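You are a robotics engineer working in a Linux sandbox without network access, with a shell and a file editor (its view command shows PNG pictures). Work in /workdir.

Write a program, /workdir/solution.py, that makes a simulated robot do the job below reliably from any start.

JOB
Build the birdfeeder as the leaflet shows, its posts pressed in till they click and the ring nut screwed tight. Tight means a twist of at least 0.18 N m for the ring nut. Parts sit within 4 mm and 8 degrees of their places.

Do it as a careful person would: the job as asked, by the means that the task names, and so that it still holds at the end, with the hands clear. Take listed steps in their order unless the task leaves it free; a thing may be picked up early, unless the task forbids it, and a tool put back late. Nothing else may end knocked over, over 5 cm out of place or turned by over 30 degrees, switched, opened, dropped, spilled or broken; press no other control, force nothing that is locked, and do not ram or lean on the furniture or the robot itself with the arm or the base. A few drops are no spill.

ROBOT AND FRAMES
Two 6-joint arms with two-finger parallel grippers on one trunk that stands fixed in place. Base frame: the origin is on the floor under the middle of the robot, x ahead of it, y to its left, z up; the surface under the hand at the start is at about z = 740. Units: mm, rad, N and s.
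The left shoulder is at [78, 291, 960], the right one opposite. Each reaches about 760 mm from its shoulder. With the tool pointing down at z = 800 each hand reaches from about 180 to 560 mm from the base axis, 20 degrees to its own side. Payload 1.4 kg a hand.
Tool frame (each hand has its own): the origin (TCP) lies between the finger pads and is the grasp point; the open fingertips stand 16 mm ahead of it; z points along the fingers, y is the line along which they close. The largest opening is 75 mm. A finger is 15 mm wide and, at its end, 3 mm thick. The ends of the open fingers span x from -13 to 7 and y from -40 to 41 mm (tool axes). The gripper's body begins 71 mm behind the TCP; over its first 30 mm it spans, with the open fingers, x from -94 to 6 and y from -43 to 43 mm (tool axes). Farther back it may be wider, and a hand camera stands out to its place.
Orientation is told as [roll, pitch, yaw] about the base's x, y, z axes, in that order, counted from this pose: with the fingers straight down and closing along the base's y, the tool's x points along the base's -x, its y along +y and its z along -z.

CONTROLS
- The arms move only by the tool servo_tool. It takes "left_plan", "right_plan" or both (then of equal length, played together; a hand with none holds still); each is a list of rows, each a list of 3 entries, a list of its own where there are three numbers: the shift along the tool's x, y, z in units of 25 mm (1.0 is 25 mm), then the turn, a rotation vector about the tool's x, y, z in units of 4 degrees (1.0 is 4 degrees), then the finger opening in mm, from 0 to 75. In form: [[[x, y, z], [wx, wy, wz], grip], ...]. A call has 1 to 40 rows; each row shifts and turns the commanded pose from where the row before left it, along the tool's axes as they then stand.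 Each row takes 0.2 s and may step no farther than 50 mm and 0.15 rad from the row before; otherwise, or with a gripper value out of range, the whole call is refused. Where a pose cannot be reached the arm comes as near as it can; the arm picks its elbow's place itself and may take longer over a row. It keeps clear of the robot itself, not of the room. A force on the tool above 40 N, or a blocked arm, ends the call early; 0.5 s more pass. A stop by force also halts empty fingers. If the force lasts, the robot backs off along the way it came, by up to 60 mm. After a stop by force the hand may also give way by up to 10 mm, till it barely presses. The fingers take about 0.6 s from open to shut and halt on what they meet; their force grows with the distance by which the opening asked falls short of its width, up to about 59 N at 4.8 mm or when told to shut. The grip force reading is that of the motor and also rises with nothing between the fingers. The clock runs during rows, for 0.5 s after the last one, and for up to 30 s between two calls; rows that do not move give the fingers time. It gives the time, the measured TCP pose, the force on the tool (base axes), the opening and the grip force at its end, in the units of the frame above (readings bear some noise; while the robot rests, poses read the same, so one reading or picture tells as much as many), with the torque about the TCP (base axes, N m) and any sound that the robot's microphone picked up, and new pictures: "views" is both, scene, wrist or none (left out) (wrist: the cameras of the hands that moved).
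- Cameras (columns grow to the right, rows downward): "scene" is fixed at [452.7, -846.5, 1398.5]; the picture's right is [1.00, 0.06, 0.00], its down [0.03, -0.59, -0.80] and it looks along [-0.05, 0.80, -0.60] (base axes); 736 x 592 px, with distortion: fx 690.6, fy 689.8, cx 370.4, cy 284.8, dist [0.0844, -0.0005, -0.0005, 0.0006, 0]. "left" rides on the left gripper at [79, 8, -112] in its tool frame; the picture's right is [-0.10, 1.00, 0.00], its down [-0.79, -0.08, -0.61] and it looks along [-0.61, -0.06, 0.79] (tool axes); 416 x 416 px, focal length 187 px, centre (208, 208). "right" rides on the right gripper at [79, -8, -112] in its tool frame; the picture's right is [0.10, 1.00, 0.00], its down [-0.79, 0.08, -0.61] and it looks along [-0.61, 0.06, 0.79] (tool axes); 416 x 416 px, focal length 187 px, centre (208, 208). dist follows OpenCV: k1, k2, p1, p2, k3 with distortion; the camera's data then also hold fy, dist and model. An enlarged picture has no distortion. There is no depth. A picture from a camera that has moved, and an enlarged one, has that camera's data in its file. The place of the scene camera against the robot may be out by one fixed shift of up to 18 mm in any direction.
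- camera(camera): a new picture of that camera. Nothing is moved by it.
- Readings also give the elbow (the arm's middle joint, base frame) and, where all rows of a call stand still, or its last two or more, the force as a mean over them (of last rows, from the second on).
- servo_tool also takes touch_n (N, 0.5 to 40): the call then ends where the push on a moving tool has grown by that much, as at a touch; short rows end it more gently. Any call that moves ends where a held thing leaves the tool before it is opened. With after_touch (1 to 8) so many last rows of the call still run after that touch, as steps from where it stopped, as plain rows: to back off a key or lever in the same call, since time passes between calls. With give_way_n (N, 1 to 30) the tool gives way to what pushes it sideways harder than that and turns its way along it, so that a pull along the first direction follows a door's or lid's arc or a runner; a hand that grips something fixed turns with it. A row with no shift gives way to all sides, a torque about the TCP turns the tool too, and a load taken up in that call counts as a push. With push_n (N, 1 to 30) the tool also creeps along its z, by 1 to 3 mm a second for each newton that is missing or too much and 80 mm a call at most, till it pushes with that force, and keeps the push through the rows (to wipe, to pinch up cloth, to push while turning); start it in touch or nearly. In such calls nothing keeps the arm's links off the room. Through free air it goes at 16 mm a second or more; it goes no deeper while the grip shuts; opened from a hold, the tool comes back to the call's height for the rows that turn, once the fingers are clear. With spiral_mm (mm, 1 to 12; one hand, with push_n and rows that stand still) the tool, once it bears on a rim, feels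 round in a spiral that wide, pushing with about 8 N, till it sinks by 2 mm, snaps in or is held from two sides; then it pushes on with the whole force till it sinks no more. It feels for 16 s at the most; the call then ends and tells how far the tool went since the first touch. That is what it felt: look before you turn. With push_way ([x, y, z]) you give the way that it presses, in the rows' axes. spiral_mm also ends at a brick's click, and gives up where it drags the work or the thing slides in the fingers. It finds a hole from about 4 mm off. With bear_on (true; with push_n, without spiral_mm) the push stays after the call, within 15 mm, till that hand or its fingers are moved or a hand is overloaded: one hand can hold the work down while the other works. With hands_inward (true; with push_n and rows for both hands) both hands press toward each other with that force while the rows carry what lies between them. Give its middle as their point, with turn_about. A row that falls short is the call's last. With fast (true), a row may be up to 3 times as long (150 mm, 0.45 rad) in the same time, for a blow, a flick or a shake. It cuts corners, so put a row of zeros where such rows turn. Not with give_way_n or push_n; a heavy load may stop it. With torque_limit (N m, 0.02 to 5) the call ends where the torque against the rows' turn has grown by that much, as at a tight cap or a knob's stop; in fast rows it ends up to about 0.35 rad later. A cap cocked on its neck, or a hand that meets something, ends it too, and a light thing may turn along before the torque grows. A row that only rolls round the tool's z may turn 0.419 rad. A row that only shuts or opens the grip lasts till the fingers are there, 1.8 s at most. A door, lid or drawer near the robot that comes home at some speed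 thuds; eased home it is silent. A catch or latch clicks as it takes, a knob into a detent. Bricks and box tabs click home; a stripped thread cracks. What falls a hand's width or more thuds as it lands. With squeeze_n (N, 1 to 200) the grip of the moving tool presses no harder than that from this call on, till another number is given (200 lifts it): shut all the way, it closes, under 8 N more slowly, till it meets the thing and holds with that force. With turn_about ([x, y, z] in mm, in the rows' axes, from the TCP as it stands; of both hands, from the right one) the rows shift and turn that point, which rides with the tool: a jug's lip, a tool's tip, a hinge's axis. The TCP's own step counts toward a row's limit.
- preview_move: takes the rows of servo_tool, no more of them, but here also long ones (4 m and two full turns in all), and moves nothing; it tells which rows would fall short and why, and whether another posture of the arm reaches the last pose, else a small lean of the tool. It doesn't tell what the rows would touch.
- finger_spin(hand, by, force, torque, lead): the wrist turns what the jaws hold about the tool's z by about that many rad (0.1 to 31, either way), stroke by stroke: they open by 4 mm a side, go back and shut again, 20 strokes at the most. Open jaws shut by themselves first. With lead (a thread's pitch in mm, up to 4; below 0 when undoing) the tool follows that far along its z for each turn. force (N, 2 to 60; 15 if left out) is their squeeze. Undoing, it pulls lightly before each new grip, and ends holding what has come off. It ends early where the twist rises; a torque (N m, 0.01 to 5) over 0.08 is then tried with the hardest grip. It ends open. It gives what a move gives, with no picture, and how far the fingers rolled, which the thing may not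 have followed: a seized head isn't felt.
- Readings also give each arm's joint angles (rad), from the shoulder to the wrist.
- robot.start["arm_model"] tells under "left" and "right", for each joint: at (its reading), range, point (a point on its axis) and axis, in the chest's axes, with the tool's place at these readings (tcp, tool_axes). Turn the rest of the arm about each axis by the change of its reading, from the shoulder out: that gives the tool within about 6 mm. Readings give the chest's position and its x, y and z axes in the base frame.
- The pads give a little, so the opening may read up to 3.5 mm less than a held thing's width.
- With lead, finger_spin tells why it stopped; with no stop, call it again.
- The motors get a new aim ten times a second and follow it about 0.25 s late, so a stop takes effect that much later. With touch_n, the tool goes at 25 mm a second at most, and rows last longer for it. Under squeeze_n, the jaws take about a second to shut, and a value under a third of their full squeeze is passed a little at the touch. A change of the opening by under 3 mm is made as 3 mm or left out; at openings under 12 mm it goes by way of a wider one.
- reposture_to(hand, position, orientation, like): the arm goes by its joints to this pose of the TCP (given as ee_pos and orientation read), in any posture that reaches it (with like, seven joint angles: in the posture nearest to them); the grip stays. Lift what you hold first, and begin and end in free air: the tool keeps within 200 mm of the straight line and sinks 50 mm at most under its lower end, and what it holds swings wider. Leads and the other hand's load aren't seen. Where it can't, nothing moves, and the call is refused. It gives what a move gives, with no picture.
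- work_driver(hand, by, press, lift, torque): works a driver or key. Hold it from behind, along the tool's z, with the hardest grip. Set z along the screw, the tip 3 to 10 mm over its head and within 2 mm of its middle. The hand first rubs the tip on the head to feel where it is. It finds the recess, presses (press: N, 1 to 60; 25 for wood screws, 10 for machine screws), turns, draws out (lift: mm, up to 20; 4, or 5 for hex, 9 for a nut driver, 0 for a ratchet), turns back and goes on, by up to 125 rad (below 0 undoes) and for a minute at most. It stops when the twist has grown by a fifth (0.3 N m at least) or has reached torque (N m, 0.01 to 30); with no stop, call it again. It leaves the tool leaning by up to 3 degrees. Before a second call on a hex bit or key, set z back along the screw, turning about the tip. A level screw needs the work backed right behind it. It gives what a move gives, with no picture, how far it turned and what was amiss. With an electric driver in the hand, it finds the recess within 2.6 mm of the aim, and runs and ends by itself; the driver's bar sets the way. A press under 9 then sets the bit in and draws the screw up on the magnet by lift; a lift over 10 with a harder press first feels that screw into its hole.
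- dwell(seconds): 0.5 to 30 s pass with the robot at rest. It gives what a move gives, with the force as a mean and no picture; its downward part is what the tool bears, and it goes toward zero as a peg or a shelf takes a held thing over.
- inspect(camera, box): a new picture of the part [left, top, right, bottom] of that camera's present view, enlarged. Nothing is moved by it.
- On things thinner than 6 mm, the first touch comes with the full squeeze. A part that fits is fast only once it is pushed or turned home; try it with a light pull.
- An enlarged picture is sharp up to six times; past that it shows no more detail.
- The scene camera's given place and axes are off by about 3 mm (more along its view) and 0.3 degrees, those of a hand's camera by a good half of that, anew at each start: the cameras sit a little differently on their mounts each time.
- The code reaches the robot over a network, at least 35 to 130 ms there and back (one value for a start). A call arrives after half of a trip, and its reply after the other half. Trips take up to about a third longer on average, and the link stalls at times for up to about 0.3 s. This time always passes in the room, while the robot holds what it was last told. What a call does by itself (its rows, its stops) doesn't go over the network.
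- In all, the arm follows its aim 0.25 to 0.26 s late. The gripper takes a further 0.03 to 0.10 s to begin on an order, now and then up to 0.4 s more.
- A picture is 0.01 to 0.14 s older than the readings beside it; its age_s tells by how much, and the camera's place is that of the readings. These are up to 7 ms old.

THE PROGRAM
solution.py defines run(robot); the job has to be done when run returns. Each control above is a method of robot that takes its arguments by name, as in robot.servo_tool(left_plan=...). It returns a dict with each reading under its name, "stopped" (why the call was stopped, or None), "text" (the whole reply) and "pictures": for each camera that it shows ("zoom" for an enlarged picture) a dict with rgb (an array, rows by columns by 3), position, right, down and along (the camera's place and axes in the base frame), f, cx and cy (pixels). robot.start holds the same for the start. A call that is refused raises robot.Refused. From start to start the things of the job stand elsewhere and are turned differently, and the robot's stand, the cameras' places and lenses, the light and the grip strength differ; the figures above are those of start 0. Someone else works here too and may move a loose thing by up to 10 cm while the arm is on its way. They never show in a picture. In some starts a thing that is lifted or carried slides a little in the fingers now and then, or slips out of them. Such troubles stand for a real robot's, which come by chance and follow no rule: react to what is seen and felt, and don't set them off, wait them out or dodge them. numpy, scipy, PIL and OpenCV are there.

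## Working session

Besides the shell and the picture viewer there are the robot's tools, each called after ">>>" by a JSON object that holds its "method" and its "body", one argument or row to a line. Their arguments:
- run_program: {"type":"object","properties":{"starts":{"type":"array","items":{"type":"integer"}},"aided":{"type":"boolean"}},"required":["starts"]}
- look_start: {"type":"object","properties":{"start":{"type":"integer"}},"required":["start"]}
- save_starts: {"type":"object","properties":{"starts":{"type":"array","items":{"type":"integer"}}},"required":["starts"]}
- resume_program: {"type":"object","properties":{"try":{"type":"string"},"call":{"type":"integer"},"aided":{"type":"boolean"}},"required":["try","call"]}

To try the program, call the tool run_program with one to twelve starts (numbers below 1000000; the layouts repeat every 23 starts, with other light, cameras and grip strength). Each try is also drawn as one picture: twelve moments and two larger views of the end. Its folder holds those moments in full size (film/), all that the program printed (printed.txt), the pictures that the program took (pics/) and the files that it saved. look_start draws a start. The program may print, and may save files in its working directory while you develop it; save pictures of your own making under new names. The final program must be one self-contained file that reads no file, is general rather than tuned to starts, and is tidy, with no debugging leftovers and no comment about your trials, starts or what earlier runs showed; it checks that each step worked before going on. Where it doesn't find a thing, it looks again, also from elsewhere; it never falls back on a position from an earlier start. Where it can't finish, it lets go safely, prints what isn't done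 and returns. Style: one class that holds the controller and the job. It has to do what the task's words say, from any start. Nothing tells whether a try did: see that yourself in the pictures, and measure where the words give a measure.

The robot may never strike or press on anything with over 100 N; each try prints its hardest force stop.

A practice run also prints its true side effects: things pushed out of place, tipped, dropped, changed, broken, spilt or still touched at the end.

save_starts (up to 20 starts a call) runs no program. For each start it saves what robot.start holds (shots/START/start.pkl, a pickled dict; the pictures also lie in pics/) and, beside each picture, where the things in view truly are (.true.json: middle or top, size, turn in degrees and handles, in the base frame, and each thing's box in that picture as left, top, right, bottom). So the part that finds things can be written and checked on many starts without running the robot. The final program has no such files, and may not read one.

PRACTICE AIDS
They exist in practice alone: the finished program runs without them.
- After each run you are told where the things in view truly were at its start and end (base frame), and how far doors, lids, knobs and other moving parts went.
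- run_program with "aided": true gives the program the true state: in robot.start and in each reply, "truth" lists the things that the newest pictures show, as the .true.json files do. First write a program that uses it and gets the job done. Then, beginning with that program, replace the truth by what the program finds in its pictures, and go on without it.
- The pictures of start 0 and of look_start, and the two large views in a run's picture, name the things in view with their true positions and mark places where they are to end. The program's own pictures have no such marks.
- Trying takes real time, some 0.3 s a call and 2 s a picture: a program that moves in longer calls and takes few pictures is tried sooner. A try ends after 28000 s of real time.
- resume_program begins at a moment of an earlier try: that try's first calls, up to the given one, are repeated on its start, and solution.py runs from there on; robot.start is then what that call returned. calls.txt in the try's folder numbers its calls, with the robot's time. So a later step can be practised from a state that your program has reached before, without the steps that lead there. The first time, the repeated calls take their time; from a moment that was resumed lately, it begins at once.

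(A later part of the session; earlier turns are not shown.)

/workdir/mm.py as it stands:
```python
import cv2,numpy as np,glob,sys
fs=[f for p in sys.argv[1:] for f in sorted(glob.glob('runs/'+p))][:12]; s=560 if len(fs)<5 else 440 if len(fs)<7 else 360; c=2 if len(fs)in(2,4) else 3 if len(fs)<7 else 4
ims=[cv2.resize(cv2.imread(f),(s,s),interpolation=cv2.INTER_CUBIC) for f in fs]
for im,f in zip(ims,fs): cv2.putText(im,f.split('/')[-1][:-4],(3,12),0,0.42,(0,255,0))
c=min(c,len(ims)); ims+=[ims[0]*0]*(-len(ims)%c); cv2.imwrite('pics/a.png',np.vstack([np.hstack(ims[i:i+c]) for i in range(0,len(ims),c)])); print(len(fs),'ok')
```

```bash
cd /workdir && cat src/e_class.py
```

```text
# ---------------------------------------------------------------- the job

class GivenUp(Exception):
    pass


class Builder:
    """Moves the arms, keeps track of the parts and builds the feeder. A step that fails raises RuntimeError."""

    def __init__(self, robot):
        self.robot, self.reading = robot, robot.start
        self.random = np.random.default_rng(0)
        self.things, self.glimpses, self.flaws, self.arms = [], [], [], []
        self.task = self.datum = None
        self.clicks = self.failures = 0
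        for name, side in (('left', 1), ('right', -1)):
            arm = Record(name=name, side=side, plain=arm_model(side), model=arm_model(side), opening=75.0,
                         load=None, parked=False, free_height=TABLE, table=None, sightings=[])
            arm.aim = arm.read = read_pose(robot.start, name)
            arm.mount = arm.first_mount = arm.told_mount = inv(arm.read) @ camera_pose(robot.start['pictures'][name])
            self.arms.append(arm)

    # ------------------------------------------------------------ where things are

    def note(self, reply):
        self.reading = reply
        self.clicks += 'snap' in reply.get('heard', '')
        for arm in self.arms:
            arm.read = read_pose(reply, arm.name)

    def joints(self, arm):
        return joints_for(arm.plain, arm.read)

    def tool(self, arm):
        return links(arm.model, self.joints(arm))[3]

    def width(self, arm):
        return self.reading[arm.name + '_width']

    def carried(self, arm, *without):
        """Balls that cover the hand and its load, in the tool's frame."""
        balls = hand_balls(arm.side, max(self.width(arm), arm.opening))
        if arm.load is None or any(arm.load is thing for thing in without):
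            return balls
        return np.vstack([balls, placed_balls(inv(arm.load.grip), balls_of(SHAPES[arm.load.kind]))])

    def balls(self, arm, *without):
        return arm_balls(arm.model, self.joints(arm), self.carried(arm, *without))

    def other(self, arm):
        return self.arms[arm is self.arms[0]]

    def free_arm(self, point):
        """The arm on the point's side, unless it has a load."""
        arm = self.arms[int(point[1] < 0)]
        return self.other(arm) if arm.load else arm

    def all_of(self, kind):
        return [thing for thing in self.things if thing.kind == kind and not thing.lost]

    @property
    def base(self):
        return self.things[0]

    def on_feeder(self, thing):
        return np.abs(carry(inv(self.base.pose) @ thing.pose, SHAPES[thing.kind].middle)[:2]).max() < 115

    def places(self, kind):
        """For each seat for this kind of part that is still empty, the poses in which a part fits it."""
        taken = [thing.pose[:2, 3] for thing in self.all_of(kind) if thing.holder is self.base]
        return [seat @ KINDS[kind].turns for seat in seats(kind)
                if all(norm((self.base.pose @ seat)[:2, 3] - spot) > 10 for spot in taken)]

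    def too_far(self):
        """By how much the feeder should come nearer for its empty seats to be within reach."""
        excess = max([(self.base.pose @ turns)[0, 0, 3] - FARTHEST for turns in self.places('perch')], default=0)
        return excess + 20 if excess > 0 else 0

    def missing(self):
        return [kind for kind, count in COUNTS.items() if len(self.all_of(kind)) < count]

    def add(self, kind, where, holder=None):
        """Notes a thing that was found, which may be one that had been lost."""
        lost = [thing for thing in self.things if thing.kind == kind and thing.lost]
        if lost:
            lost[0].holder = None
            return self.move(lost[0], where)
        thing = Record(kind=kind, pose=where, holder=holder, grip=None, lost=False, takes=0)
        self.things.insert(0 if kind == 'base' else len(self.things), thing)
        for part, places in RACK_PLACES.items() if kind == 'rack' else ():
            for place in places:
                self.add(part, where @ place, thing)

    def move(self, thing, where):
        """Notes that a thing, with all that it holds, stands at where."""
        for part in self.things:
            if part.holder is thing:
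                part.pose = where @ inv(thing.pose) @ part.pose
        thing.pose, thing.lost = where, False

    def standing(self, *without):
        """The things that stand about, as (shape, pose)."""
        return [(SHAPES[thing.kind], thing.pose) for thing in self.things
                if thing.grip is None and not thing.lost and not (thing.holder or thing).lost
                and not any(thing is other for other in without)]

    def screens(self, *without):
        """What may hide things from a camera."""
        return self.standing(*without) + [(CHEST, np.eye(4))]

    def whole(self, thing, kinds=KINDS):
        """A thing's shape together with the parts of these kinds that it holds, and all of these things."""
        parts = [part for part in self.things if part.holder is thing and part.kind in kinds]
        shapes = [(SHAPES[part.kind], inv(thing.pose) @ part.pose) for part in parts]
        return joined(SHAPES[thing.kind], *shapes), [thing] + parts

    def firm(self):
        """The shape of what stands firmly in the feeder and guides the next part, and the things that it covers."""
        kinds = [part.kind for part in self.things if part.holder is self.base]
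        if 'roof' in kinds:
            return CAPPED_CROWN if 'washer' in kinds else CROWN, self.whole(self.base, set(kinds) - {'nut'})[1]
        return self.whole(self.base, ('post', 'frame'))

    def expected(self, kind):
        """The shape that a missing thing of this kind should show."""
        lost = [thing for thing in self.things if thing.kind == kind and thing.lost]
        return self.whole(lost[0])[0] if lost else FULL_RACK if kind == 'rack' else SHAPES[kind]

    def obstacles(self, arm=None, *without):
        """What the arms must keep clear of; for one arm, the other arm too."""
        shapes = [shape for kind, shape in UNSEEN.items() if not self.all_of(kind)]
        lost = [(SHAPES[thing.kind], thing.pose) for thing in self.things if thing.lost or (thing.holder or thing).lost]
        if arm:
            balls = self.balls(self.other(arm), *without)
            shapes.append(shape_of(*(lathe(x, y, z - r, z + r, r, r) for x, y, z, r in balls)))
        return self.screens(*without) + lost + [(shape, np.eye(4)) for shape in shapes]

    # ------------------------------------------------------------ moving

    def play(self, arm, aims, pace=48.0, **options):
        """Sends the hand through commanded poses, by at most pace mm a row. Returns whether it was stopped short."""
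        poses, arm.parked = [arm.aim], False
        for aim in aims:
            start, step = poses[-1], gap(poses[-1], aim)
            count = int(max(norm(step[:3]) / pace, norm(step[3:]) / 0.14)) + 1
            poses += [nudged(start, step * k / count, start[:3, 3]) for k in range(1, count + 1)]
        for first in range(0, len(poses) - 1, 40):
            part = np.array(poses[first:first + 41])
            rows = [[list(step[:3, 3] / 25), list(turn_of(step) / radians(4)), float(arm.opening)]
                    for step in inv(part[:-1]) @ part[1:]]
            self.note(self.robot.servo_tool(**{arm.name + '_plan': rows}, **options))
            arm.aim = part[-1]
            if self.reading['stopped'] or 'out of reach' in self.reading['text']:
                arm.aim = abreast(part[0], part[-1], arm.read) if "row's line" in self.reading['text'] else arm.read
                return True
        return False

    def glide(self, arm, aim, pace=20.0, **options):
        """Moves the commanded pose straight to aim."""
        return self.play(arm, [aim], pace, **options)

    def aim_for(self, arm, tool):
        return links(arm.plain, joints_for(arm.model, tool))[3]

    def reach(self, arm, tool, pace=20.0, **options):
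        """Moves the hand straight to a true pose."""
        return self.glide(arm, self.aim_for(arm, tool), pace, **options)

    def creep(self, arm, step, rows=3):
        """Moves the commanded joints slowly by a step."""
        start = joints_for(arm.plain, arm.aim)
        return self.play(arm, links(arm.plain, np.linspace(start, start + step, rows + 1)[1:])[3])

    def lack(self, arm, tool):
        return joints_for(arm.model, tool) - self.joints(arm)

    def step(self, arm, tool, rise=0.0, gain=1.0):
        """Moves briskly to a true pose, making up for the arm's lag. The joints stick least if the
        hand is on its way down already, or else rises first."""
        if norm((arm.aim - arm.read)[:3, 3]) > 20:
            raise RuntimeError('the %s hand is held back' % arm.name)
        aim = links(arm.plain, joints_for(arm.plain, arm.aim) + gain * self.lack(arm, tool))[3]
        change = gap(arm.aim, shift(z=rise) @ aim)
        if norm(change[:3]) > 35 or norm(change[3:]) > 0.1:
            self.glide(arm, shift(z=max(rise, 8)) @ aim, 12)
        if self.play(arm, [shift(z=height) @ aim for height in ((rise, rise, rise / 2, 0) if rise else (0,))]):
            raise RuntimeError('the %s hand met something' % arm.name)

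    def travel(self, arm, tool):
        """Takes the hand and its load to a true pose, round whatever is in the way. As the robot takes
        only shifts, the note of its commanded pose is then drawn a little toward the reading."""
        corners = route(arm.model, self.joints(arm), joints_for(arm.model, tool), self.carried(arm),
                        self.obstacles(arm), self.random)
        if corners is None:
            raise RuntimeError('there is no free way for the %s hand' % arm.name)
        aims = links(arm.plain, np.vstack([np.linspace(a, b, 200) for a, b in zip(corners, corners[1:])]))[3]
        steps = inv(aims[:-1]) @ aims[1:]
        effort = np.maximum(norm(steps[:, :3, 3], axis=1) / 36, norm(turn_of(steps), axis=1) / 0.125)
        effort = np.r_[0, np.cumsum(effort)]
        to_corner = np.abs(effort[:, None] - np.r_[effort[::200], effort[-1]]).min(1)
        rows = np.r_[0, np.cumsum(np.diff(effort) / np.minimum(0.25 + 0.75 * to_corner[1:], 1))]
        picks = np.searchsorted(rows, np.linspace(0, rows[-1], int(rows[-1]) + 2)[1:]).clip(0, len(aims) - 1)
        slack, arm.free_height = gap(arm.aim, aims[0]), TABLE
        if norm(slack[:3]) > 8 or norm(slack[3:]) > 0.02:
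            self.glide(arm, aims[0])
        if self.play(arm, aims[np.r_[picks, -1]]):
            raise RuntimeError('the %s arm was stopped on its way' % arm.name)
        arm.free_height = tool[2, 3]
        if not arm.load:
            arm.aim = nudged(arm.aim, gap(arm.aim, arm.read) / 4, arm.aim[:3, 3])

    def set_fingers(self, arm, opening, squeeze=200):
        arm.opening = opening
        self.play(arm, [arm.aim], squeeze_n=squeeze)

    def park(self, arm):
        if not arm.parked:
            self.travel(arm, parking(arm.side))
            arm.parked = True

    # ------------------------------------------------------------ looking

    def look(self, arm, points=None):
        """A picture from the hand's camera, enlarged round the points if any are given."""
        if points is None:
            picture = self.robot.camera(camera=arm.name)['pictures'][arm.name]
        else:
            spots = pixels(self.lens(arm), points).clip(0, PICTURE)
            half = np.clip(np.ptp(spots, axis=0).max() / 2 + 4, PICTURE / 12, PICTURE / 2)
            middle = ((spots.min(0) + spots.max(0)) / 2).clip(half, PICTURE - half)
            box = np.r_[middle - half, middle + half].clip(0, PICTURE)
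            picture = self.robot.inspect(camera=arm.name, box=[float(side) for side in box])['pictures']['zoom']
        arm.read = camera_pose(picture) @ inv(arm.told_mount)
        own, other = placed_balls(self.tool(arm), hand_balls(arm.side, self.width(arm))), self.other(arm)
        return view_of(picture, self.tool(arm) @ arm.mount, np.vstack([own, self.balls(other, other.load)]))

    def lens(self, arm):
        whole = self.robot.start['pictures'][arm.name]
        return Record(camera=self.tool(arm) @ arm.mount, f=whole['f'], centre=(whole['cx'], whole['cy']))

    def look_at(self, arm, kind, poses, margin):
        """An enlarged picture of a thing that has one of these poses, give or take the margin."""
        corners = np.vstack(hulls(FULL_RACK if kind == 'rack' else SHAPES[kind]))
        if kind == 'base':
            corners = corners[corners[:, 2] <= RIM]
        corners = carry(np.array(poses), corners).reshape(-1, 3)
        return self.look(arm, np.vstack([corners + (margin * i, margin * j, 0) for i, j in CORNERS]))

    def gazes(self, arm, point, distances, tilts=range(-10, 40, 15), asides=(0,), alone=False):
        """Free poses from which the hand's camera has the point above the fingertips, the nearest first.
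        If alone, the other arm is left out of account."""
        azimuth = np.arctan2(point[1] - 300 * arm.side, point[0] - 60)
        heading, tilt, far, aside = np.array(list(product(radians(range(-80, 81, 20)), radians(tilts),
                                                          distances, asides))).T
        seen = arm.mount[:3, 3] + far[:, None] * unit(np.outer(aside, (0, 1, 0)) + (-0.24, 0, 0.97))
        tools = shift(*point) @ pointing(azimuth + heading, tilt) @ shift(*-seen.T)
        eyes = (tools @ arm.mount)[:, :3, 3]
        good = merit(arm.model, tools, 75, self.obstacles(None if alone else arm) + [(LEAFLET, np.eye(4))], 25) > 20
        good &= tools[:, 2, 3] > TABLE + 100
        for shape, where in self.screens(*self.all_of('base')):
            if shape.high[2] > 100:
                unhidden = good & ~hidden(shape, carry(inv(where), point), carry(inv(where), eyes), 6)
                good = unhidden if unhidden.any() else good
        tools = tools[good]
        return tools[np.argsort(norm((joints_for(arm.model, tools) - self.joints(arm)) * LEVERS, axis=1))]

    def face(self, arm, point, distances, variety=1):
        """Brings the empty hand to look at a point, from one of so many poses. Returns whether it can."""
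        tools = self.gazes(arm, point, distances)[:variety]
        if len(tools):
            arm.opening = 75.0
            self.travel(arm, self.random.choice(tools))
        return len(tools) > 0

    def patches(self, view, table, kind):
        """Guesses at things of this kind in the view, apart from the things that are known.
        A painted part also shows on the wood of the base or the rack."""
        masks, free = colours(view, table)
        known = np.zeros(free.shape, np.uint8)
        for shape, where in self.standing():
            for corners in hulls(shape):
                if kind not in PAINTED or np.ptp(corners[:, :2], axis=0).max() < 200:
                    spots = pixels(view, carry(where, corners)).clip(-2000, 2000)
                    cv2.fillConvexPoly(known, cv2.convexHull(np.int32(spots)), 1)
        known = cv2.dilate(known, np.ones((int(view.f / 45) | 1,) * 2, np.uint8)) > 0
        solids = hulls(self.expected(kind))[{'rack': slice(1, None), 'perch': slice(3)}.get(kind, slice(None))]
        return guesses(view, masks[kind] & ~known, free & ~known, solids, attitudes(kind)) if solids else []

    def identify(self, arm, kind, guesses):
        """Looks closely at the guesses for a patch. Returns the fit if such a thing truly is there."""
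        view = self.look_at(arm, kind, [guess.pose for guess in guesses], 12)
        patches = self.patches(view, arm.table, kind)
        if not patches:
            return None
        starts, eye = [option.pose for option in patches[0]], view.camera[:3, 3]
        shape, views = self.expected(kind), [shadowless(view) if kind == 'nut' else view]
        dropped = kind in PAINTED and any(thing.lost and thing.takes for thing in self.things)
        depth, tilt = {'nut': (3, 10), 'base': (10, 3), 'rack': (10, 3)}.get(kind, (4, 3 if dropped else 1.5))
        if kind == 'base':
            starts = starts[0] @ yaws(360, 90)
        elif dropped:
            starts += [shift(*(eye - carry(start, shape.middle)) * RACK_TOP / (eye[2] - TABLE)) @ start
                       for start in starts if kind != 'perch' or start[2, 2] < 0.7]

        def proof(result):
            sunk = dropped and clearance(placed_balls(result.pose, balls_of(shape) * (1, 1, 1, 0)), self.standing()) < -5
            return 0 if sunk else result.count * result.quality ** 2

        spread = (12, 12, depth, tilt, tilt, 8)
        found = max((fit(views, shape, start, spread, self.screens(), 14, reaches=FAR) for start in starts), key=proof)
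        if (dropped or kind in UNSEEN) and found.quality < 0.8 and patches[0][0].score > 0.5:
            found = max((locate(views, shape, start, spread, self.screens(), shape.middle, 12 if dropped else 45)
                         for start in starts), key=proof)
        found.score = patches[0][0].score
        middle = carry(found.pose, SHAPES[kind].middle)
        score, quality = {'nut': (0.45, 0.62), 'base': (0.3, 0.68), 'rack': (0.3, 0.72)}.get(kind, (0.3, 0.62))
        likely = found.score > score and found.quality > quality - 0.06 * dropped and proof(found)
        apart = clearance(np.r_[middle, 0][None, None], self.standing())[0] > 1
        if not (likely and apart and within_reach(middle) and found.count > len(shape.edges) / 4):
            return None
        again = any(kind == other and norm(middle - spot) < 12 and norm(eye - place) > 60
                    for other, spot, place in self.glimpses)
        self.glimpses.append((kind, middle, eye))
        return found if again or kind in UNSEEN or found.score * found.quality > 0.5 - 0.06 * dropped else None

    def scan(self, arm, kinds):
        """Adds the things of these kinds that the hand's camera can make out from where it is."""
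        view = self.look(arm)
        arm.table = table_tint(view)
        for kind in kinds:
            for options in self.patches(view, arm.table, kind)[:COUNTS[kind] + 1]:
                middle = carry(options[0].pose, SHAPES[kind].middle)
                near = norm((middle - view.camera[:3, 3])[:2]) < 1.7 * (view.camera[2, 3] - TABLE)
                if kind in self.missing() and options[0].score > 0.25 and within_reach(middle) and near:
                    found = self.identify(arm, kind, options)
                    if found:
                        self.add(kind, found.pose)
        return view

    def rummage(self, thing, body):
        """Looks for a lost post or pane by its edges, on the base or the rack, where its colour doesn't show."""
        shape, corners = SHAPES[thing.kind], carry(body.pose, padded(hulls(SHAPES[body.kind])[0], 10))
        arm, (whole, parts) = self.free_arm(corners.mean(0)), self.whole(body)

        def fits(view, starts, reaches):
            results = [fit([view], shape, start, (15, 15, 9, 12, 12, 8), self.screens(), 14, reaches=reaches)
                       for start in starts]
            return sorted(results, key=worth, reverse=True)

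        self.park(self.other(arm))
        if not self.face(arm, corners.mean(0), (320, 380), 20):
            return
        view = self.look(arm, padded(corners, 15))
        found = locate([view], whole, body.pose, (10, 10, 4, 1.3, 1.3, 3), self.screens(*parts), whole.middle, 10)
        self.move(body, found.pose if found.quality > 0.6 else body.pose)
        view = unexplained(view, self.standing())
        starts, flips = list(thing.pose @ about(0, radians(range(-45, 46, 15)))), np.eye(4)[None]
        if thing.kind == 'post':
            starts += posts_along_edges(view, corners)
            flips = np.vstack([yaws(90, 22.5), shift(z=POST_SHOULDER) @ about(0, pi) @ yaws(90, 22.5)])
        for rough in fits(view, starts, NEAR)[:4]:
            view = unexplained(self.look_at(arm, thing.kind, [rough.pose], 15), self.standing())
            found = fits(view, rough.pose @ flips, FAR)[0]
            if found.quality > 0.72 and found.count > 70:
                return self.add(thing.kind, found.pose)

    def search(self, kinds, near=(400, 0)):
        """Looks over the table, beginning near a place, till no thing of these kinds is missing."""
        spots = [np.array([x, y, TABLE]) for x in (240, 400, 560, 700) for y in range(-525, 526, 150)]
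        for variety in (1, 30):
            for body, thing in product(2 * (self.all_of('base') + self.all_of('rack')), self.things):
                if thing.lost and thing.kind in RACK_PLACES and thing.kind in kinds:
                    self.rummage(thing, body)
            unseen = list(spots)
            while unseen and set(kinds) & set(self.missing()):
                unseen.sort(key=lambda spot: norm(spot[:2] - near))
                spot = unseen.pop(0)
                arm = self.free_arm(spot)
                self.park(self.other(arm))
                if self.face(arm, spot, (270, 320, 380, 450), variety):
                    view = self.scan(arm, [kind for kind in self.missing() if kind in kinds])
                    unseen = [spot for spot in unseen if norm(spot - view.camera[:3, 3]) > 400 or not in_sight(
                        view, spot + [(70 * i, 70 * j, 40) for i, j in CORNERS], self.standing()).all()]
        return not set(kinds) & set(self.missing())

    # ------------------------------------------------------------ calibrating

    def calibrate_mount(self, arm):
        """Finds the camera's true place on the hand from its view of the fingers."""
        tool = self.tool(arm)
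        view = self.look(arm, carry(tool, [(7, -48, 16), (7, 48, 16), (7, 0, -30)]))
        view.camera, view.balls = arm.mount, view.balls[:0]
        found = fit([view], fingers_shape(self.width(arm)), np.eye(4), (3, 3, 3, 0.15, 0.15, 0.15),
                    search=14, anchor=np.zeros(3), reaches=FAR)
        if found.quality > 0.75:
            arm.mount = arm.first_mount = inv(found.pose) @ arm.mount
        return found.quality > 0.75

    def calibrate(self, arm, landmark, count):
        """Finds how the arm truly stands against its readings, from views of a thing on the table."""
        self.park(self.other(arm))
        shape = SHAPES[landmark.kind]
        sightings, tried = [], [self.joints(arm)]
        while len(sightings) < count and len(tried) < 3 * count:
            middle = carry(landmark.pose, (*shape.middle[:2], 20))
            tools = self.gazes(arm, middle, (250, 300, 360), range(-10, 60, 15))
            if not len(tools):
                break
            joints = joints_for(arm.model, tools)
            novelty = norm((joints[:, None] - tried) * (1, 1, 1, 1, 1, 0.5), axis=2).min(1)
            choice = (novelty - np.linspace(0, 0.3, len(tools))).argmax() if len(tried) > 1 else 0
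            self.travel(arm, tools[choice])
            tried.append(joints[choice])
            view = self.look_at(arm, landmark.kind, [landmark.pose], 15 if sightings or arm.sightings else 40)
            found = locate([view], shape, landmark.pose, (20, 20, 20, 4, 4, 4), self.standing(landmark), shape.middle,
                           15 if sightings else 50, 0.7)
            if found.quality < 0.5:
                self.refind(landmark, arm)
            if found.quality < 0.7 or found.count < len(shape.edges) / 3:
                continue
            spread = 0.5 if landmark is self.base else 1.2
            sightings.append((self.joints(arm), inv(view.camera) @ found.pose, len(arm.sightings), spread))
            model, mount, misses = calibration(arm.side, arm.first_mount, arm.sightings + sightings, self.datum)
            if misses[len(arm.sightings):].max() > 4.5 * spread:
                sightings = []
                self.move(landmark, level(found.pose))
            else:
                arm.model, arm.mount = model, mount
                self.move(landmark, level(self.tool(arm) @ mount @ sightings[-1][1]))
        arm.sightings += sightings
        return len(sightings) == count

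    def refind(self, thing, arm):
        """Looks for a thing that isn't where it was."""
        thing.lost = True
        self.scan(arm, [thing.kind])
        if not self.search([thing.kind], thing.pose[:2, 3]):
            raise RuntimeError('the %s cannot be found' % thing.kind)

    def strayed(self, thing):
        """Looks all over the table for a thing that can't be made out in its place. Returns whether it lies there."""
        thing.lost = True
        try:
            self.search([thing.kind], thing.pose[:2, 3])
            return not thing.lost
        finally:
            thing.lost = False

    def find_base(self, arm):
        """Finds the feeder anew from afar, in case it has been moved."""
        shape, parts = self.whole(self.base)
        for variety in (1, 10, 30, 30):
            if self.face(arm, carry(self.base.pose, (0, 0, 60)), (330, 400, 470), variety):
                view = self.look(arm, carry(self.base.pose, padded(np.array([(0, 0, 60)]), 170)))
                found = locate([view], shape, level(self.base.pose), (40, 40, 4, 1.3, 1.3, 12), self.screens(*parts),
                               shape.middle, 110, 0.72)
                if found.quality > 0.68 and found.count > 80:
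                    return self.move(self.base, found.pose)
            self.park(self.other(arm))
        self.strayed(self.base)

    def survey(self):
        """Finds the parts, and calibrates both arms against the base."""
        self.datum = None
        for arm in self.arms:
            arm.model, arm.mount, arm.sightings = arm.plain, arm.first_mount, []
            self.park(arm)
            for heading in (0.8, -0.3, 1.2):
                if self.calibrate_mount(arm):
                    break
                self.travel(arm, shift(250, 440 * arm.side, 1030) @ pointing(heading * arm.side, 0.1))
        if not self.search(['base', 'rack']):
            raise RuntimeError('the base and the rack cannot be found')
        left, right = self.arms
        for arm in (right, left):
            if not self.calibrate(arm, self.base, 7):
                raise RuntimeError('the base cannot be seen well')
            if arm is right:
                self.datum = self.base.pose
        self.park(left)
        self.find_base(right)
        if norm(gap(self.datum, self.base.pose)[:2]) > 6:
            raise RuntimeError('the base was moved while the arms were being calibrated')
        self.calibrate(right, self.all_of('rack')[0], 3)
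        self.search(['frame', 'roof'], (450, 400))
        for thing in (self.all_of('frame') + self.all_of('roof'))[:1]:
            self.calibrate(self.free_arm(thing.pose[:3, 3]), thing, 3)
        self.search(COUNTS, (300, 500))
```

```bash
cd /workdir && cat dev/x_stress.py dev/x_job.py && cat dev/rp.py && sed -n 195,278p src/b_models.py
```

```text
_ti=Builder.install
def install(b,kind):
    b.p=b.task if any(a.load for a in b.arms) else None; r=_ti(b,kind); checkpoint('placed '+kind); return r
Builder.install=install
_take=Builder.grasp
def grasp(b,p): b.p=p; return _take(b,p)
Builder.grasp=grasp
wrap('draw_nearer'); wrap('draw',lambda b,r,w:log('  drawn',w,b.base.pose[:2,3])); wrap('line_up',lambda b,r,p:checkpoint('lined '+p.thing.kind)); wrap('install'); wrap('screw'); wrap('hand_over'); wrap('take'); wrap('withdraw')
for name in ('confirm','strayed','redirect','find_base'): wrap(name,lambda b,r,*p:log('  ->',r))
_rec=Builder.recover
def recover(b):
    e=sys.exc_info()[1]
    if type(e) is not RuntimeError: log('BUG',traceback.format_exc())
    checkpoint('trouble'); b.trouble=getattr(b,'trouble',0)+1
    for a in b.arms: b.look(a)
    log('TROUBLE',e,[(t['name'],t['centre'],t.get('tilt')) for t in DEV.proxy.truth or [] if b.task and b.task.thing.kind in t['name']]); _rec(b)
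Builder.recover=recover
wrap('nut_height',lambda b,r,*a:log('  h',r and round(r,2),b.base.pose[:2,3]))
_survey=Builder.survey
def run(robot):
    b,resumed=begin(robot)
    def survey(b):
        if not resumed: _survey(b); checkpoint('survey')
    Builder.survey=survey
    try:
        b.build(); log('END',b.flaws); checkpoint('end')
        for a in b.arms: b.travel(a,shift(250,440*a.side,1030)@pointing(-0.9*a.side,0.25))
    except Exception: log(traceback.format_exc()); print('EXC'); checkpoint('exc')
RNG=np.random.default_rng()
DROPS={k:(RNG.integers(len(seats(k))),f) for k,p,f in [('post',1,RNG.uniform(0.15,1)),('pane',0.5,0),('cone',.3,RNG.uniform(0,.8)),('cup',.4,RNG.uniform(0,1)),('perch',.4,RNG.uniform(0,1)),('frame',.4,RNG.uniform(0,.9)),('roof',.4,RNG.uniform(0,.9)),('washer',.5,RNG.uniform(0,1)),('nut',.6,RNG.uniform(0,1))] if RNG.random()<p}
_travel=Builder.travel; _play=Builder.play
def travel(b,arm,tool):
    k=arm.load and arm.load.kind
    if k in DROPS and len(seats(k))-len(b.places(k))==DROPS[k][0]:
        f=DROPS.pop(k)[1]
        def play(arm,aims,*a,**kw):
            if len(aims)<2: return _play(b,arm,aims,*a,**kw)
            del b.play
            if int(f*len(aims)): _play(b,arm,aims[:int(f*len(aims))])
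            log('DROP',k,round(f,2),b.load_pose(arm)[:3,3],'base',b.base.pose[:2,3])
            b.set_fingers(arm,min(b.width(arm)+20,75)); b.play(arm,[arm.aim]*3); b.glide(arm,shift(z=15)@arm.aim); b.set_fingers(arm,0); b.play(arm,[arm.aim]*2)
            return True
        b.play=play
    try: return _travel(b,arm,tool)
    finally: b.__dict__.pop('play',None)
Builder.travel=travel
_r2=Builder.recover
def recover(b):
    e=str(sys.exc_info()[1]); _r2(b)
    if 'cannot be found' in e and b.failures>1: raise GivenUp()
Builder.recover=recover
_ti=Builder.install
def install(b,kind):
    b.p=b.task if any(a.load for a in b.arms) else None; r=_ti(b,kind); checkpoint('placed '+kind); return r
Builder.install=install
_take=Builder.grasp
def grasp(b,p): b.p=p; return _take(b,p)
Builder.grasp=grasp
wrap('draw_nearer'); wrap('draw',lambda b,r,w:log('  drawn',w,b.base.pose[:2,3])); wrap('line_up',lambda b,r,p:checkpoint('lined '+p.thing.kind)); wrap('install'); wrap('screw'); wrap('hand_over'); wrap('take'); wrap('withdraw')
for name in ('confirm','strayed','redirect','find_base'): wrap(name,lambda b,r,*p:log('  ->',r))
_rec=Builder.recover
def recover(b):
    e=sys.exc_info()[1]
    if type(e) is not RuntimeError: log('BUG',traceback.format_exc())
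    checkpoint('trouble'); b.trouble=getattr(b,'trouble',0)+1
    for a in b.arms: b.look(a)
    log('TROUBLE',e,[(t['name'],t['centre'],t.get('tilt')) for t in DEV.proxy.truth or [] if b.task and b.task.thing.kind in t['name']]); _rec(b)
Builder.recover=recover
wrap('nut_height',lambda b,r,*a:log('  h',r and round(r,2),b.base.pose[:2,3]))
_survey=Builder.survey
def run(robot):
    b,resumed=begin(robot)
    def survey(b):
        if not resumed: _survey(b); checkpoint('survey')
    Builder.survey=survey
    try:
        b.build(); log('END',b.flaws); checkpoint('end')
        for a in b.arms: b.travel(a,shift(250,440*a.side,1030)@pointing(-0.9*a.side,0.25))
    except Exception: log(traceback.format_exc()); print('EXC'); checkpoint('exc')
"""replay a recorded run: b=at(run,state,n) gives a Builder whose robot returns the recorded replies from call n+1 on"""
exec(open('/workdir/dev/st.py').read())
def g6(a,b):
    g=gap(a,b); return np.r_[g[:3],np.degrees(g[3:])]
class Fake:
    Refused=KeyError
    def __init__(s,run,start):
        s.run=run; s.start=start; s.dir='/workdir/runs/'+run
        s.moves={m['n']:m for m in pickle.load(open(s.dir+'/moves.pkl','rb'))}
        calls=[l.split() for l in open(s.dir+'/calls.txt') if l.split()[0].isdigit()]
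        pc=[int(c[0]) for c in calls if c[3] in('inspect','camera')]
        fs=sorted((f for f in glob.glob(s.dir+'/pics/*.png') if not f.split('/')[-1].startswith('000')),key=lambda f:int(f.split('/')[-1].split('_')[0]))
        assert len(pc)>=len(fs),(len(pc),len(fs))
        s.pics=dict(zip(pc[-len(fs):],fs)); s.n=0
    def picture(s,n):
        f=s.pics[n]; d=json.load(open(f[:-3]+'json')); d['rgb']=cv2.imread(f)[...,::-1].copy(); return d
    def servo_tool(s,**k):
        s.n+=1; return {'stopped':None,'text':'',**s.moves[s.n]['r']}
    def camera(s,camera,box=None):
        s.n+=1; p=s.picture(s.n); return {'pictures':{'zoom':p,camera:p}}
    inspect=camera
def at(run,state,n=None):
    b=load(run,state); b.robot=Fake(run,b.robot.start); goto(b,state if n is None else n); return b
def goto(b,n):
    f=b.robot; f.n=n; m=f.moves[max(k for k in f.moves if k<=n)]; b.note({'stopped':None,'text':'',**m['r']})
def tiles(ims,per=4,size=400):
    ims=[cv2.resize(i,(size,size),interpolation=cv2.INTER_AREA) for i in ims]; ims+=[ims[0]*0]*(-len(ims)%per)
    cv2.imwrite('/workdir/pics/a.png',np.vstack([np.hstack(ims[k:k+per]) for k in range(0,len(ims),per)]))
def bright(v,g=0.55): return Record(**{**vars(v),'rgb':(255*(v.rgb/255.)**g).astype(np.uint8)})


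def fingers_shape(opening):
    pieces = [block(-44, 0, -86, -62, 50, 46)]
    for k in SIGNS:
        tip, heel, root, crest, knee, top = ((x, k * (opening / 2 + y), z) for x, y, z in (
            (5.7, 0.2, 14.6), (-7.3, 0.2, 14.6), (-44.4, 2, -28.1),
            (5.7, 2.9, 13.6), (5.6, 7.6, -12.1), (5.6, 23.7, -50.1)))
        pieces += [line(tip, heel, 6), line(heel, root, 20), line(crest, knee, 14), line(knee, top, 20),
                   line(tip, (*crest[:2], tip[2]), 3)]
    return shape_of(*pieces)


SHAPES = {
    'base': base_shape(), 'rack': rack_shape(), 'post': post_shape(), 'pane': pane_shape(),
    'perch': perch_shape(), 'frame': frame_shape(), 'roof': roof_shape(), 'nut': nut_shape(), 'cup': cup_shape(),
    'cone': shape_of(circle(0, 0, 0, 30, 40), circle(0, 0, 2.85, 30, 40), circle(0, 0, 42, 9, 24),
                     circle(0, 0, 42, 3.66, 16), lathe(0, 0, 0, 2.85, 30, 30),
                     lathe(0, 0, 2.85, 26, 30, 9, 10), lathe(0, 0, 26, 42, 9, 9, 8)),
    'washer': shape_of(circle(0, 0, 5, 13, 40), circle(0, 0, 0, 13, 40), circle(0, 0, 5, 3.54, 20),
                       lathe(0, 0, 0, 5, 13, 13, 2)),
}
BARREL = shape_of(*barrel_pieces())
CHEST = shape_of(block(0, 0, 770, 872, 168, 470), block(-60, 0, 870, 1900, 110, 90), block(0, 0, 1400, 1900, 200, 200),
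                 *(lathe(60, 300 * k, 850, 1000, 75, 75) for k in SIGNS))
LEAFLET = shape_of(block(800, 0, TABLE, 880, 190, 350), block(830, 0, TABLE, 1020, 150, 350))
UNSEEN = {'base': shape_of(block(560, 0, TABLE, TABLE + ROD_TOP, 280, 280)),
          'rack': shape_of(block(550, 0, TABLE, TABLE + POST_TOP, 300, 700))}
RACK_PLACES = {'post': [shift(0, y, 4) for y in (105, 35, -35, -105)],
               'pane': [shift(x, y, 4) @ about(2, pi / 2) for x in (-109, -57) for y in (62, -62)]}
FULL_RACK = joined(SHAPES['rack'], *((SHAPES[kind], place) for kind in RACK_PLACES for place in RACK_PLACES[kind]))

COUNTS = dict(base=1, rack=1, roof=1, frame=1, cone=1, cup=2, perch=4, washer=1, nut=1, post=4, pane=4)
PAINTED = ('cone', 'cup', 'perch', 'roof')


def yaws(span, pitch):
    return about(2, radians(np.arange(0, span, pitch)))


def attitudes(kind):
    """The ways in which a loose thing may rest on the table, each with the turns that differ."""
    if kind == 'nut':
        rests = [shift(z=z) @ about(0, lean) @ about(2, roll) @ shift(z=-18) for z, lean, roll
                 in ((8.7, pi / 2, -0.5), (7.7, 1.76, 0), (8.7, pi / 2, 0.5), (12.4, 1.36, pi / 2))]
        return [yaws(360, 15) @ rest for rest in rests] + [yaws(180, 30)]
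    if kind == 'perch':
        return [yaws(180, 10)] + [yaws(180, 10) @ shift(z=6) @ about(0, roll) @ shift(z=-36) for roll in (-1.49, 1.49, pi)]
    if kind == 'post':
        return [yaws(90, 15), yaws(360, 10) @ shift(z=8.85) @ about(0, pi / 2) @ shift(z=-68)]
    if kind == 'pane':
        return [yaws(180, 10) @ shift(z=1.4) @ about(0, pi / 2) @ shift(z=-54)]
    if kind == 'rack':
        return [about(2, radians(np.arange(-30, 31, 6)))]
    return [yaws(90, 9) if kind in ('base', 'roof', 'frame') else yaws(1, 1)]


def rested(kind, where):
    """The pose raised or lowered till the thing rests on the table; the nut also tips till it lies lowest."""
    axis, pivot = unit(np.cross(where[:3, 2], (0, 0, 1))), carry(where, (0, 0, 16))
    poses = np.array([nudged(where, np.r_[0, 0, 0, axis * radians(angle)], pivot)
                      for angle in (range(-25, 26) if kind == 'nut' else [0])])
    lowest = carry(poses, np.vstack(hulls(SHAPES[kind])))[..., 2].min(1)
    return shift(z=TABLE - lowest.max()) @ poses[lowest.argmax()]


def underside(kind, where):
    """The height of the thing's lowest point."""
    return carry(where, np.vstack(hulls(SHAPES[kind])))[:, 2].min()


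def raised(kind, where):
    """Whether the thing lies on something else than the table."""
    return underside(kind, where) > TABLE + 7


def fallen(thing):
    return thing.kind in ('perch', 'post') and thing.pose[2, 2] < 0.7


def within_reach(point):
    return 150 < point[0] < 800 and abs(point[1]) < 650
```

```bash
cd /workdir && awk -F'[][ ]' '$2>=249 && $2<=282' runs/068_start80/log.txt | cut -c1-210 | head -70
```

```text
[250 451s 527w] TROUBLE the right arm was stopped on its way []
[250 451s 527w] install post
[250 451s 527w] find_base left
[252 455s 530w]   fit find_base base q0.84 831 [-0.81 -1.71 -0.18 -0.08 -0.13 -0.01]
[252 455s 530w]   -> None
[252 455s 530w] search ['base', 'rack', 'post'] 
[255 462s 535w]   fit rummage base q0.91 839 [ 0.29  2.1  -0.41  0.16  0.11  0.29]
[256 462s 573w] plan   post
[256 462s 574w]   plan left v0.0 [ 508.88 -117.73] -90/55/-13 -> [45. 45.] -163/-35/0 rel 0.0 grip [-10.    -2.68 138.04]
[256 462s 574w] plan   post
[256 462s 574w]   plan left v5.2 [ 508.88 -117.73] -90/12/16 -> [-45. -45.] 76/-78/0 rel 0.0 grip [-12.09   3.24 132.88]
[256 462s 574w] plan   post
[256 462s 574w]   plan left v3.1 [ 508.88 -117.73] -90/55/-13 -> [ 45. -45.] -163/-35/0 rel 0.0 grip [-10.    -2.68 138.04]
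[256 462s 574w] take 
[256 462s 574w] grasp 
[258 480s 586w]   fit measure post q0.71 93 [-1.69  0.26  1.28  0.13  0.89  0.31]
[261 484s 592w]   fit measure post q0.74 51 [-0.14  0.04 -0.21  0.09  0.62  0.03]
[265 490s 595w] grasp RAISED the post was not gripped well
[265 490s 595w] take RAISED the post was not gripped well
[265 490s 595w] install RAISED the post was not gripped well
[265 490s 595w] CHECKPOINT trouble
[267 490s 597w] TROUBLE the post was not gripped well []
[269 494s 599w] install post
[269 494s 599w] find_base left
[271 496s 602w]   fit find_base base q0.85 791 [-0.26 -1.53 -0.61 -0.02 -0.07 -0.17]
[271 496s 602w]   -> None
[271 496s 602w] search ['base', 'rack', 'post'] 
[271 496s 602w] plan   post
[271 496s 603w]   plan left v2.7 [ 507.05 -117.43] -90/55/-15 -> [45. 45.] -163/-35/0 rel 0.0 grip [ -9.97  -2.67 138.07]
[271 496s 603w] plan   post
[271 496s 603w]   plan left v6.1 [ 507.05 -117.43] -90/55/-15 -> [-45. -45.] -163/-35/0 rel 0.0 grip [ -9.97  -2.67 138.07]
[271 496s 603w] plan   post
[271 496s 604w]   plan left v5.5 [ 507.05 -117.43] -90/55/-15 -> [ 45. -45.] -163/-35/0 rel 0.0 grip [ -9.97  -2.67 138.07]
[271 496s 604w] take 
[271 496s 604w] grasp 
[273 500s 615w]   fit measure post q0.61 79 [ 0.95 -0.45 -0.86 -0.05  1.07  0.75]
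[276 505s 627w]   fit measure post q0.73 52 [ 0.4   1.56  0.46  0.08 -1.01  0.25]
[281 512s 632w] grasp RAISED the post was not gripped well
[281 512s 632w] take RAISED the post was not gripped well
[281 512s 632w] install RAISED the post was not gripped well
[281 512s 632w] CHECKPOINT trouble
```

```bash
cd /workdir && for s in 86; do awk -F'[][ ]' '$2>=339 && $2<=440' runs/068_start$s/log.txt | grep -v "CHECKP\|find_base\|-> None\|plan   post" | cut -c1-170 | head -70; done; ls runs/068_start86/v | awk '$0>"0339"' | head -60 | tr '\n' ' '
```

```text
[339 627s 835w] line_up RAISED the right arm was stopped on its way
[339 627s 835w] line_up RAISED the right arm was stopped on its way
[339 627s 835w] install RAISED the right arm was stopped on its way
[341 627s 836w] TROUBLE the right arm was stopped on its way []
[342 628s 836w] install post
[344 632s 841w] search ['base', 'rack', 'post'] 
[344 632s 843w]   plan right v11.7 [ 533.95 -403.93] -3/35/0 -> [45. 45.] 88/34/0 rel 0.0 grip [ -2.45  -0.02 116.13]
[344 632s 843w]   plan right v6.7 [ 538.68 -334.09] -18/55/0 -> [-45.  45.] -16/54/0 rel 0.0 grip [ -6.53   1.72 141.64]
[344 632s 845w]   plan right v12.0 [ 538.68 -334.09] -3/35/0 -> [-45. -45.] -1/34/0 rel 0.0 grip [ -2.45  -0.02 116.13]
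[344 632s 847w]   plan right v13.1 [ 538.68 -334.09] -3/35/0 -> [ 45. -45.] -1/34/0 rel 0.0 grip [ -2.45  -0.02 116.13]
[344 632s 847w] take 
[346 637s 850w] grasp 
[348 641s 855w]   fit measure rack q0.61 196 [ 0.23 -2.81 -1.19  0.08 -0.1  -0.29]
[348 641s 857w]   fit measure post q0.12 11 [-0.01 -0.07  0.03  1.94 -0.34  0.02]
[348 641s 857w] refind post right
[348 641s 857w] scan right ['post']
[349 641s 859w] search ['post'] 
[351 646s 862w]   fit rummage base q0.91 815 [ 0.03  0.29 -0.29 -0.    0.15  0.04]
[357 660s 900w]   fit rummage rack q0.67 541 [-0.15  0.72  0.13  0.07  0.27 -0.18]
[363 674s 933w]   fit rummage base q0.93 813 [ 1.09 -1.56  0.08  0.01 -0.14 -0.21]
[369 692s 974w]   fit rummage rack q0.72 562 [-0.12  1.2  -0.55 -0.01  0.13  0.13]
[374 706s 1008w] scan right ['post']
[376 709s 1011w] scan right ['post']
[378 712s 1013w] scan right ['post']
[380 712s 1015w]   identify post no s0.33/0.39 q0.69 62 [ 529.2 -366.   750.3   87.8  -21.7  -21.6]
[381 716s 1017w] scan right ['post']
[383 720s 1020w] scan right ['post']
[385 722s 1023w] scan right ['post']
[387 725s 1025w] scan right ['post']
[389 729s 1029w] scan right ['post']
[391 731s 1031w] scan right ['post']
[393 735s 1034w] scan right ['post']
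[395 738s 1037w] scan right ['post']
[397 742s 1040w] scan right ['post']
[399 746s 1044w] scan right ['post']
[403 756s 1054w] scan left ['post']
[405 758s 1056w] scan left ['post']
[407 761s 1058w] scan left ['post']
[409 763s 1060w] scan left ['post']
[411 765s 1062w] scan left ['post']
[413 768s 1065w] scan left ['post']
[415 772s 1069w] scan left ['post']
[417 774s 1072w] scan left ['post']
[419 778s 1076w] scan left ['post']
[421 781s 1079w] scan left ['post']
[423 784s 1083w] scan left ['post']
[425 787s 1087w] scan left ['post']
[427 790s 1090w] scan left ['post']
[431 797s 1096w]   fit rummage base q0.91 783 [-0.56  0.7  -0.41 -0.01  0.06  0.08]
[437 810s 1132w]   fit rummage rack q0.73 508 [-2.18 -0.32 -1.2  -0.09  0.14  0.05]
0344_find_base_base_0.jpg 0344_find_base_base_0.pkl 0348_measure_post_0.jpg 0348_measure_post_0.pkl 0348_measure_rack_0.jpg 0348_measure_rack_0.pkl 0351_rummage_base_0.jpg 0351_rummage_base_0.pkl 0357_rummage_rack_0.jpg 0357_rummage_rack_0.pkl 0363_rummage_base_0.jpg 0363_rummage_base_0.pkl 0369_rummage_rack_0.jpg 0369_rummage_rack_0.pkl 0380_id_post_0.jpg 0380_id_post_0.pkl 0431_rummage_base_0.jpg 0431_rummage_base_0.pkl 0437_rummage_rack_0.jpg 0437_rummage_rack_0.pkl 0443_rummage_base_0.jpg 0443_rummage_base_0.pkl 0449_rummage_rack_0.jpg 0449_rummage_rack_0.pkl 0468_id_post_0.jpg 0468_id_post_0.pkl 0475_id_post_0.jpg 0475_id_post_0.pkl 0495_id_post_0.jpg 0495_id_post_0.pkl 0496_id_post_0.jpg 0496_id_post_0.pkl 0514_find_base_base_0.jpg 0514_find_base_base_0.pkl 0517_rummage_base_0.jpg 0517_rummage_base_0.pkl 0523_rummage_rack_0.jpg 0523_rummage_rack_0.pkl 0529_rummage_base_0.jpg 0529_rummage_base_0.pkl 0535_rummage_rack_0.jpg 0535_rummage_rack_0.pkl 0546_id_post_0.jpg 0546_id_post_0.pkl 0596_rummage_base_0.jpg 0596_rummage_base_0.pkl 0602_rummage_rack_0.jpg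 0602_rummage_rack_0.pkl 0605_measure_post_0.jpg 0605_measure_post_0.pkl 0608_measure_post_0.jpg 0608_measure_post_0.pkl 0618_find_base_base_0.jpg 0618_find_base_base_0.pkl 0620_rummage_base_0.jpg 0620_rummage_base_0.pkl 0626_rummage_rack_0.jpg 0626_rummage_rack_0.pkl 0629_measure_post_0.jpg 0629_measure_post_0.pkl 
```

```bash
cd /workdir && awk -F'[][ ]' '$2>=590 && $2<=700' runs/068_start86/log.txt | grep -v "CHECKP\|find_base\|-> None\|plan   post\|scan" | cut -c1-170 | head -40; python3 mm.py '068_start86/v/0380_id*jpg' '068_start86/v/0357*jpg' '068_start86/v/0605*jpg' '068_start86/v/0608*jpg' '068_start80/v/0258*jpg' '068_start80/v/0261*jpg'
```

```text
[596 1110s 1494w]   fit rummage base q0.91 810 [ 1.05 -0.54  0.14 -0.02 -0.01 -0.06]
[602 1127s 1523w]   fit rummage rack q0.69 600 [ 0.61  0.26  0.84 -0.12 -0.24  0.02]
[603 1127s 1542w]   plan right v9.8 [ 526.46 -361.49] -115/-11/0 -> [45. 45.] -3/80/0 rel 0.0 grip [-12.4    0.54 133.32]
[603 1127s 1542w]   plan right v12.9 [ 526.46 -361.49] -115/-11/0 -> [-45.  45.] -3/80/0 rel 0.0 grip [ -7.85   0.35 113.12]
[603 1127s 1542w]   plan right v14.9 [ 526.46 -361.49] -115/-11/0 -> [-45. -45.] 86/80/0 rel 0.0 grip [ -7.85   0.35 113.12]
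[603 1127s 1542w]   plan right v13.4 [ 526.46 -361.49] -115/-24/0 -> [ 45. -45.] -3/67/0 rel 0.0 grip [ -8.05   0.35 114.21]
[603 1127s 1542w] take 
[603 1127s 1542w] grasp 
[605 1145s 1547w]   fit measure post q0.87 60 [-0.95 -1.94  0.81 -0.83  0.85 -2.17]
[608 1147s 1549w]   fit measure post q0.95 54 [ 0.01  0.67  0.67 -0.04 -0.14  0.13]
[612 1151s 1552w] grasp RAISED the post was not gripped well
[612 1151s 1552w] take RAISED the post was not gripped well
[612 1151s 1552w] install RAISED the post was not gripped well
[614 1151s 1553w] TROUBLE the post was not gripped well []
[616 1154s 1556w] install post
[618 1161s 1561w] search ['base', 'rack', 'post'] 
[620 1164s 1564w]   fit rummage base q0.92 802 [ 0.61 -0.99 -0.51 -0.    0.21 -0.14]
[626 1180s 1594w]   fit rummage rack q0.75 602 [ 0.08  1.24 -0.32 -0.04 -0.01  0.11]
[627 1180s 1614w]   plan right v8.5 [ 529.92 -362.34] -117/-12/17 -> [45. 45.] 13/77/0 rel 0.0 grip [-11.87  -3.18 133.95]
[627 1180s 1614w]   plan right v11.5 [ 529.92 -362.34] -117/-11/0 -> [-45.  45.] -3/77/0 rel 0.0 grip [ -8.25   0.35 113.56]
[627 1180s 1614w]   plan right v11.1 [ 529.92 -362.34] -117/-11/0 -> [-45. -45.] -3/77/0 rel 0.0 grip [ -8.25   0.35 113.56]
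[627 1180s 1615w]   plan right v17.3 [ 529.92 -362.34] -117/-24/0 -> [ 45. -45.] -3/64/0 rel 0.0 grip [ -8.39   0.35 114.65]
[627 1180s 1615w] take 
[627 1180s 1615w] grasp 
[629 1198s 1619w]   fit measure post q0.88 81 [-3.91 -1.32  3.33  1.09  1.35 -0.25]
[632 1200s 1621w]   fit measure post q0.85 72 [-0.69 -0.63  2.09  1.31 -0.37  0.4 ]
[634 1202s 1623w]   fit measure post q0.87 74 [-0.34  0.41  0.62  0.37 -0.19  0.13]
[638 1205s 1626w]   held 7.8 [ 1.13 -0.   -0.35 -0.    0.   -0.  ]
[640 1208s 1629w] line_up 
[640 1208s 1629w] line_up 
[640 1208s 1635w] line_up RAISED there is no free way for the right hand
[640 1208s 1635w] line_up RAISED there is no free way for the right hand
[640 1208s 1635w] install RAISED there is no free way for the right hand
[642 1208s 1642w] TROUBLE there is no free way for the right hand []
[642 1208s 1642w] install post
[644 1217s 1647w] redirect  
[644 1217s 1647w]   -> True
[644 1217s 1647w] set_down 
[646 1229s 1664w]     glide<reach [ 1.71  1.34 15.03] rot [-0.32  0.14 -0.85] F [0.2, -0.9, 0.5] lag [-1.46  1.06 -1.11] w 7.8
[647 1230s 1665w]     step<set_down [ 0.12 -0.18  4.97] rot [-0.03  0.24  0.18] F [-1.9, -1.2, 0.7] lag [-1.92  1.06 -0.02] w 7.8
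6 ok
```

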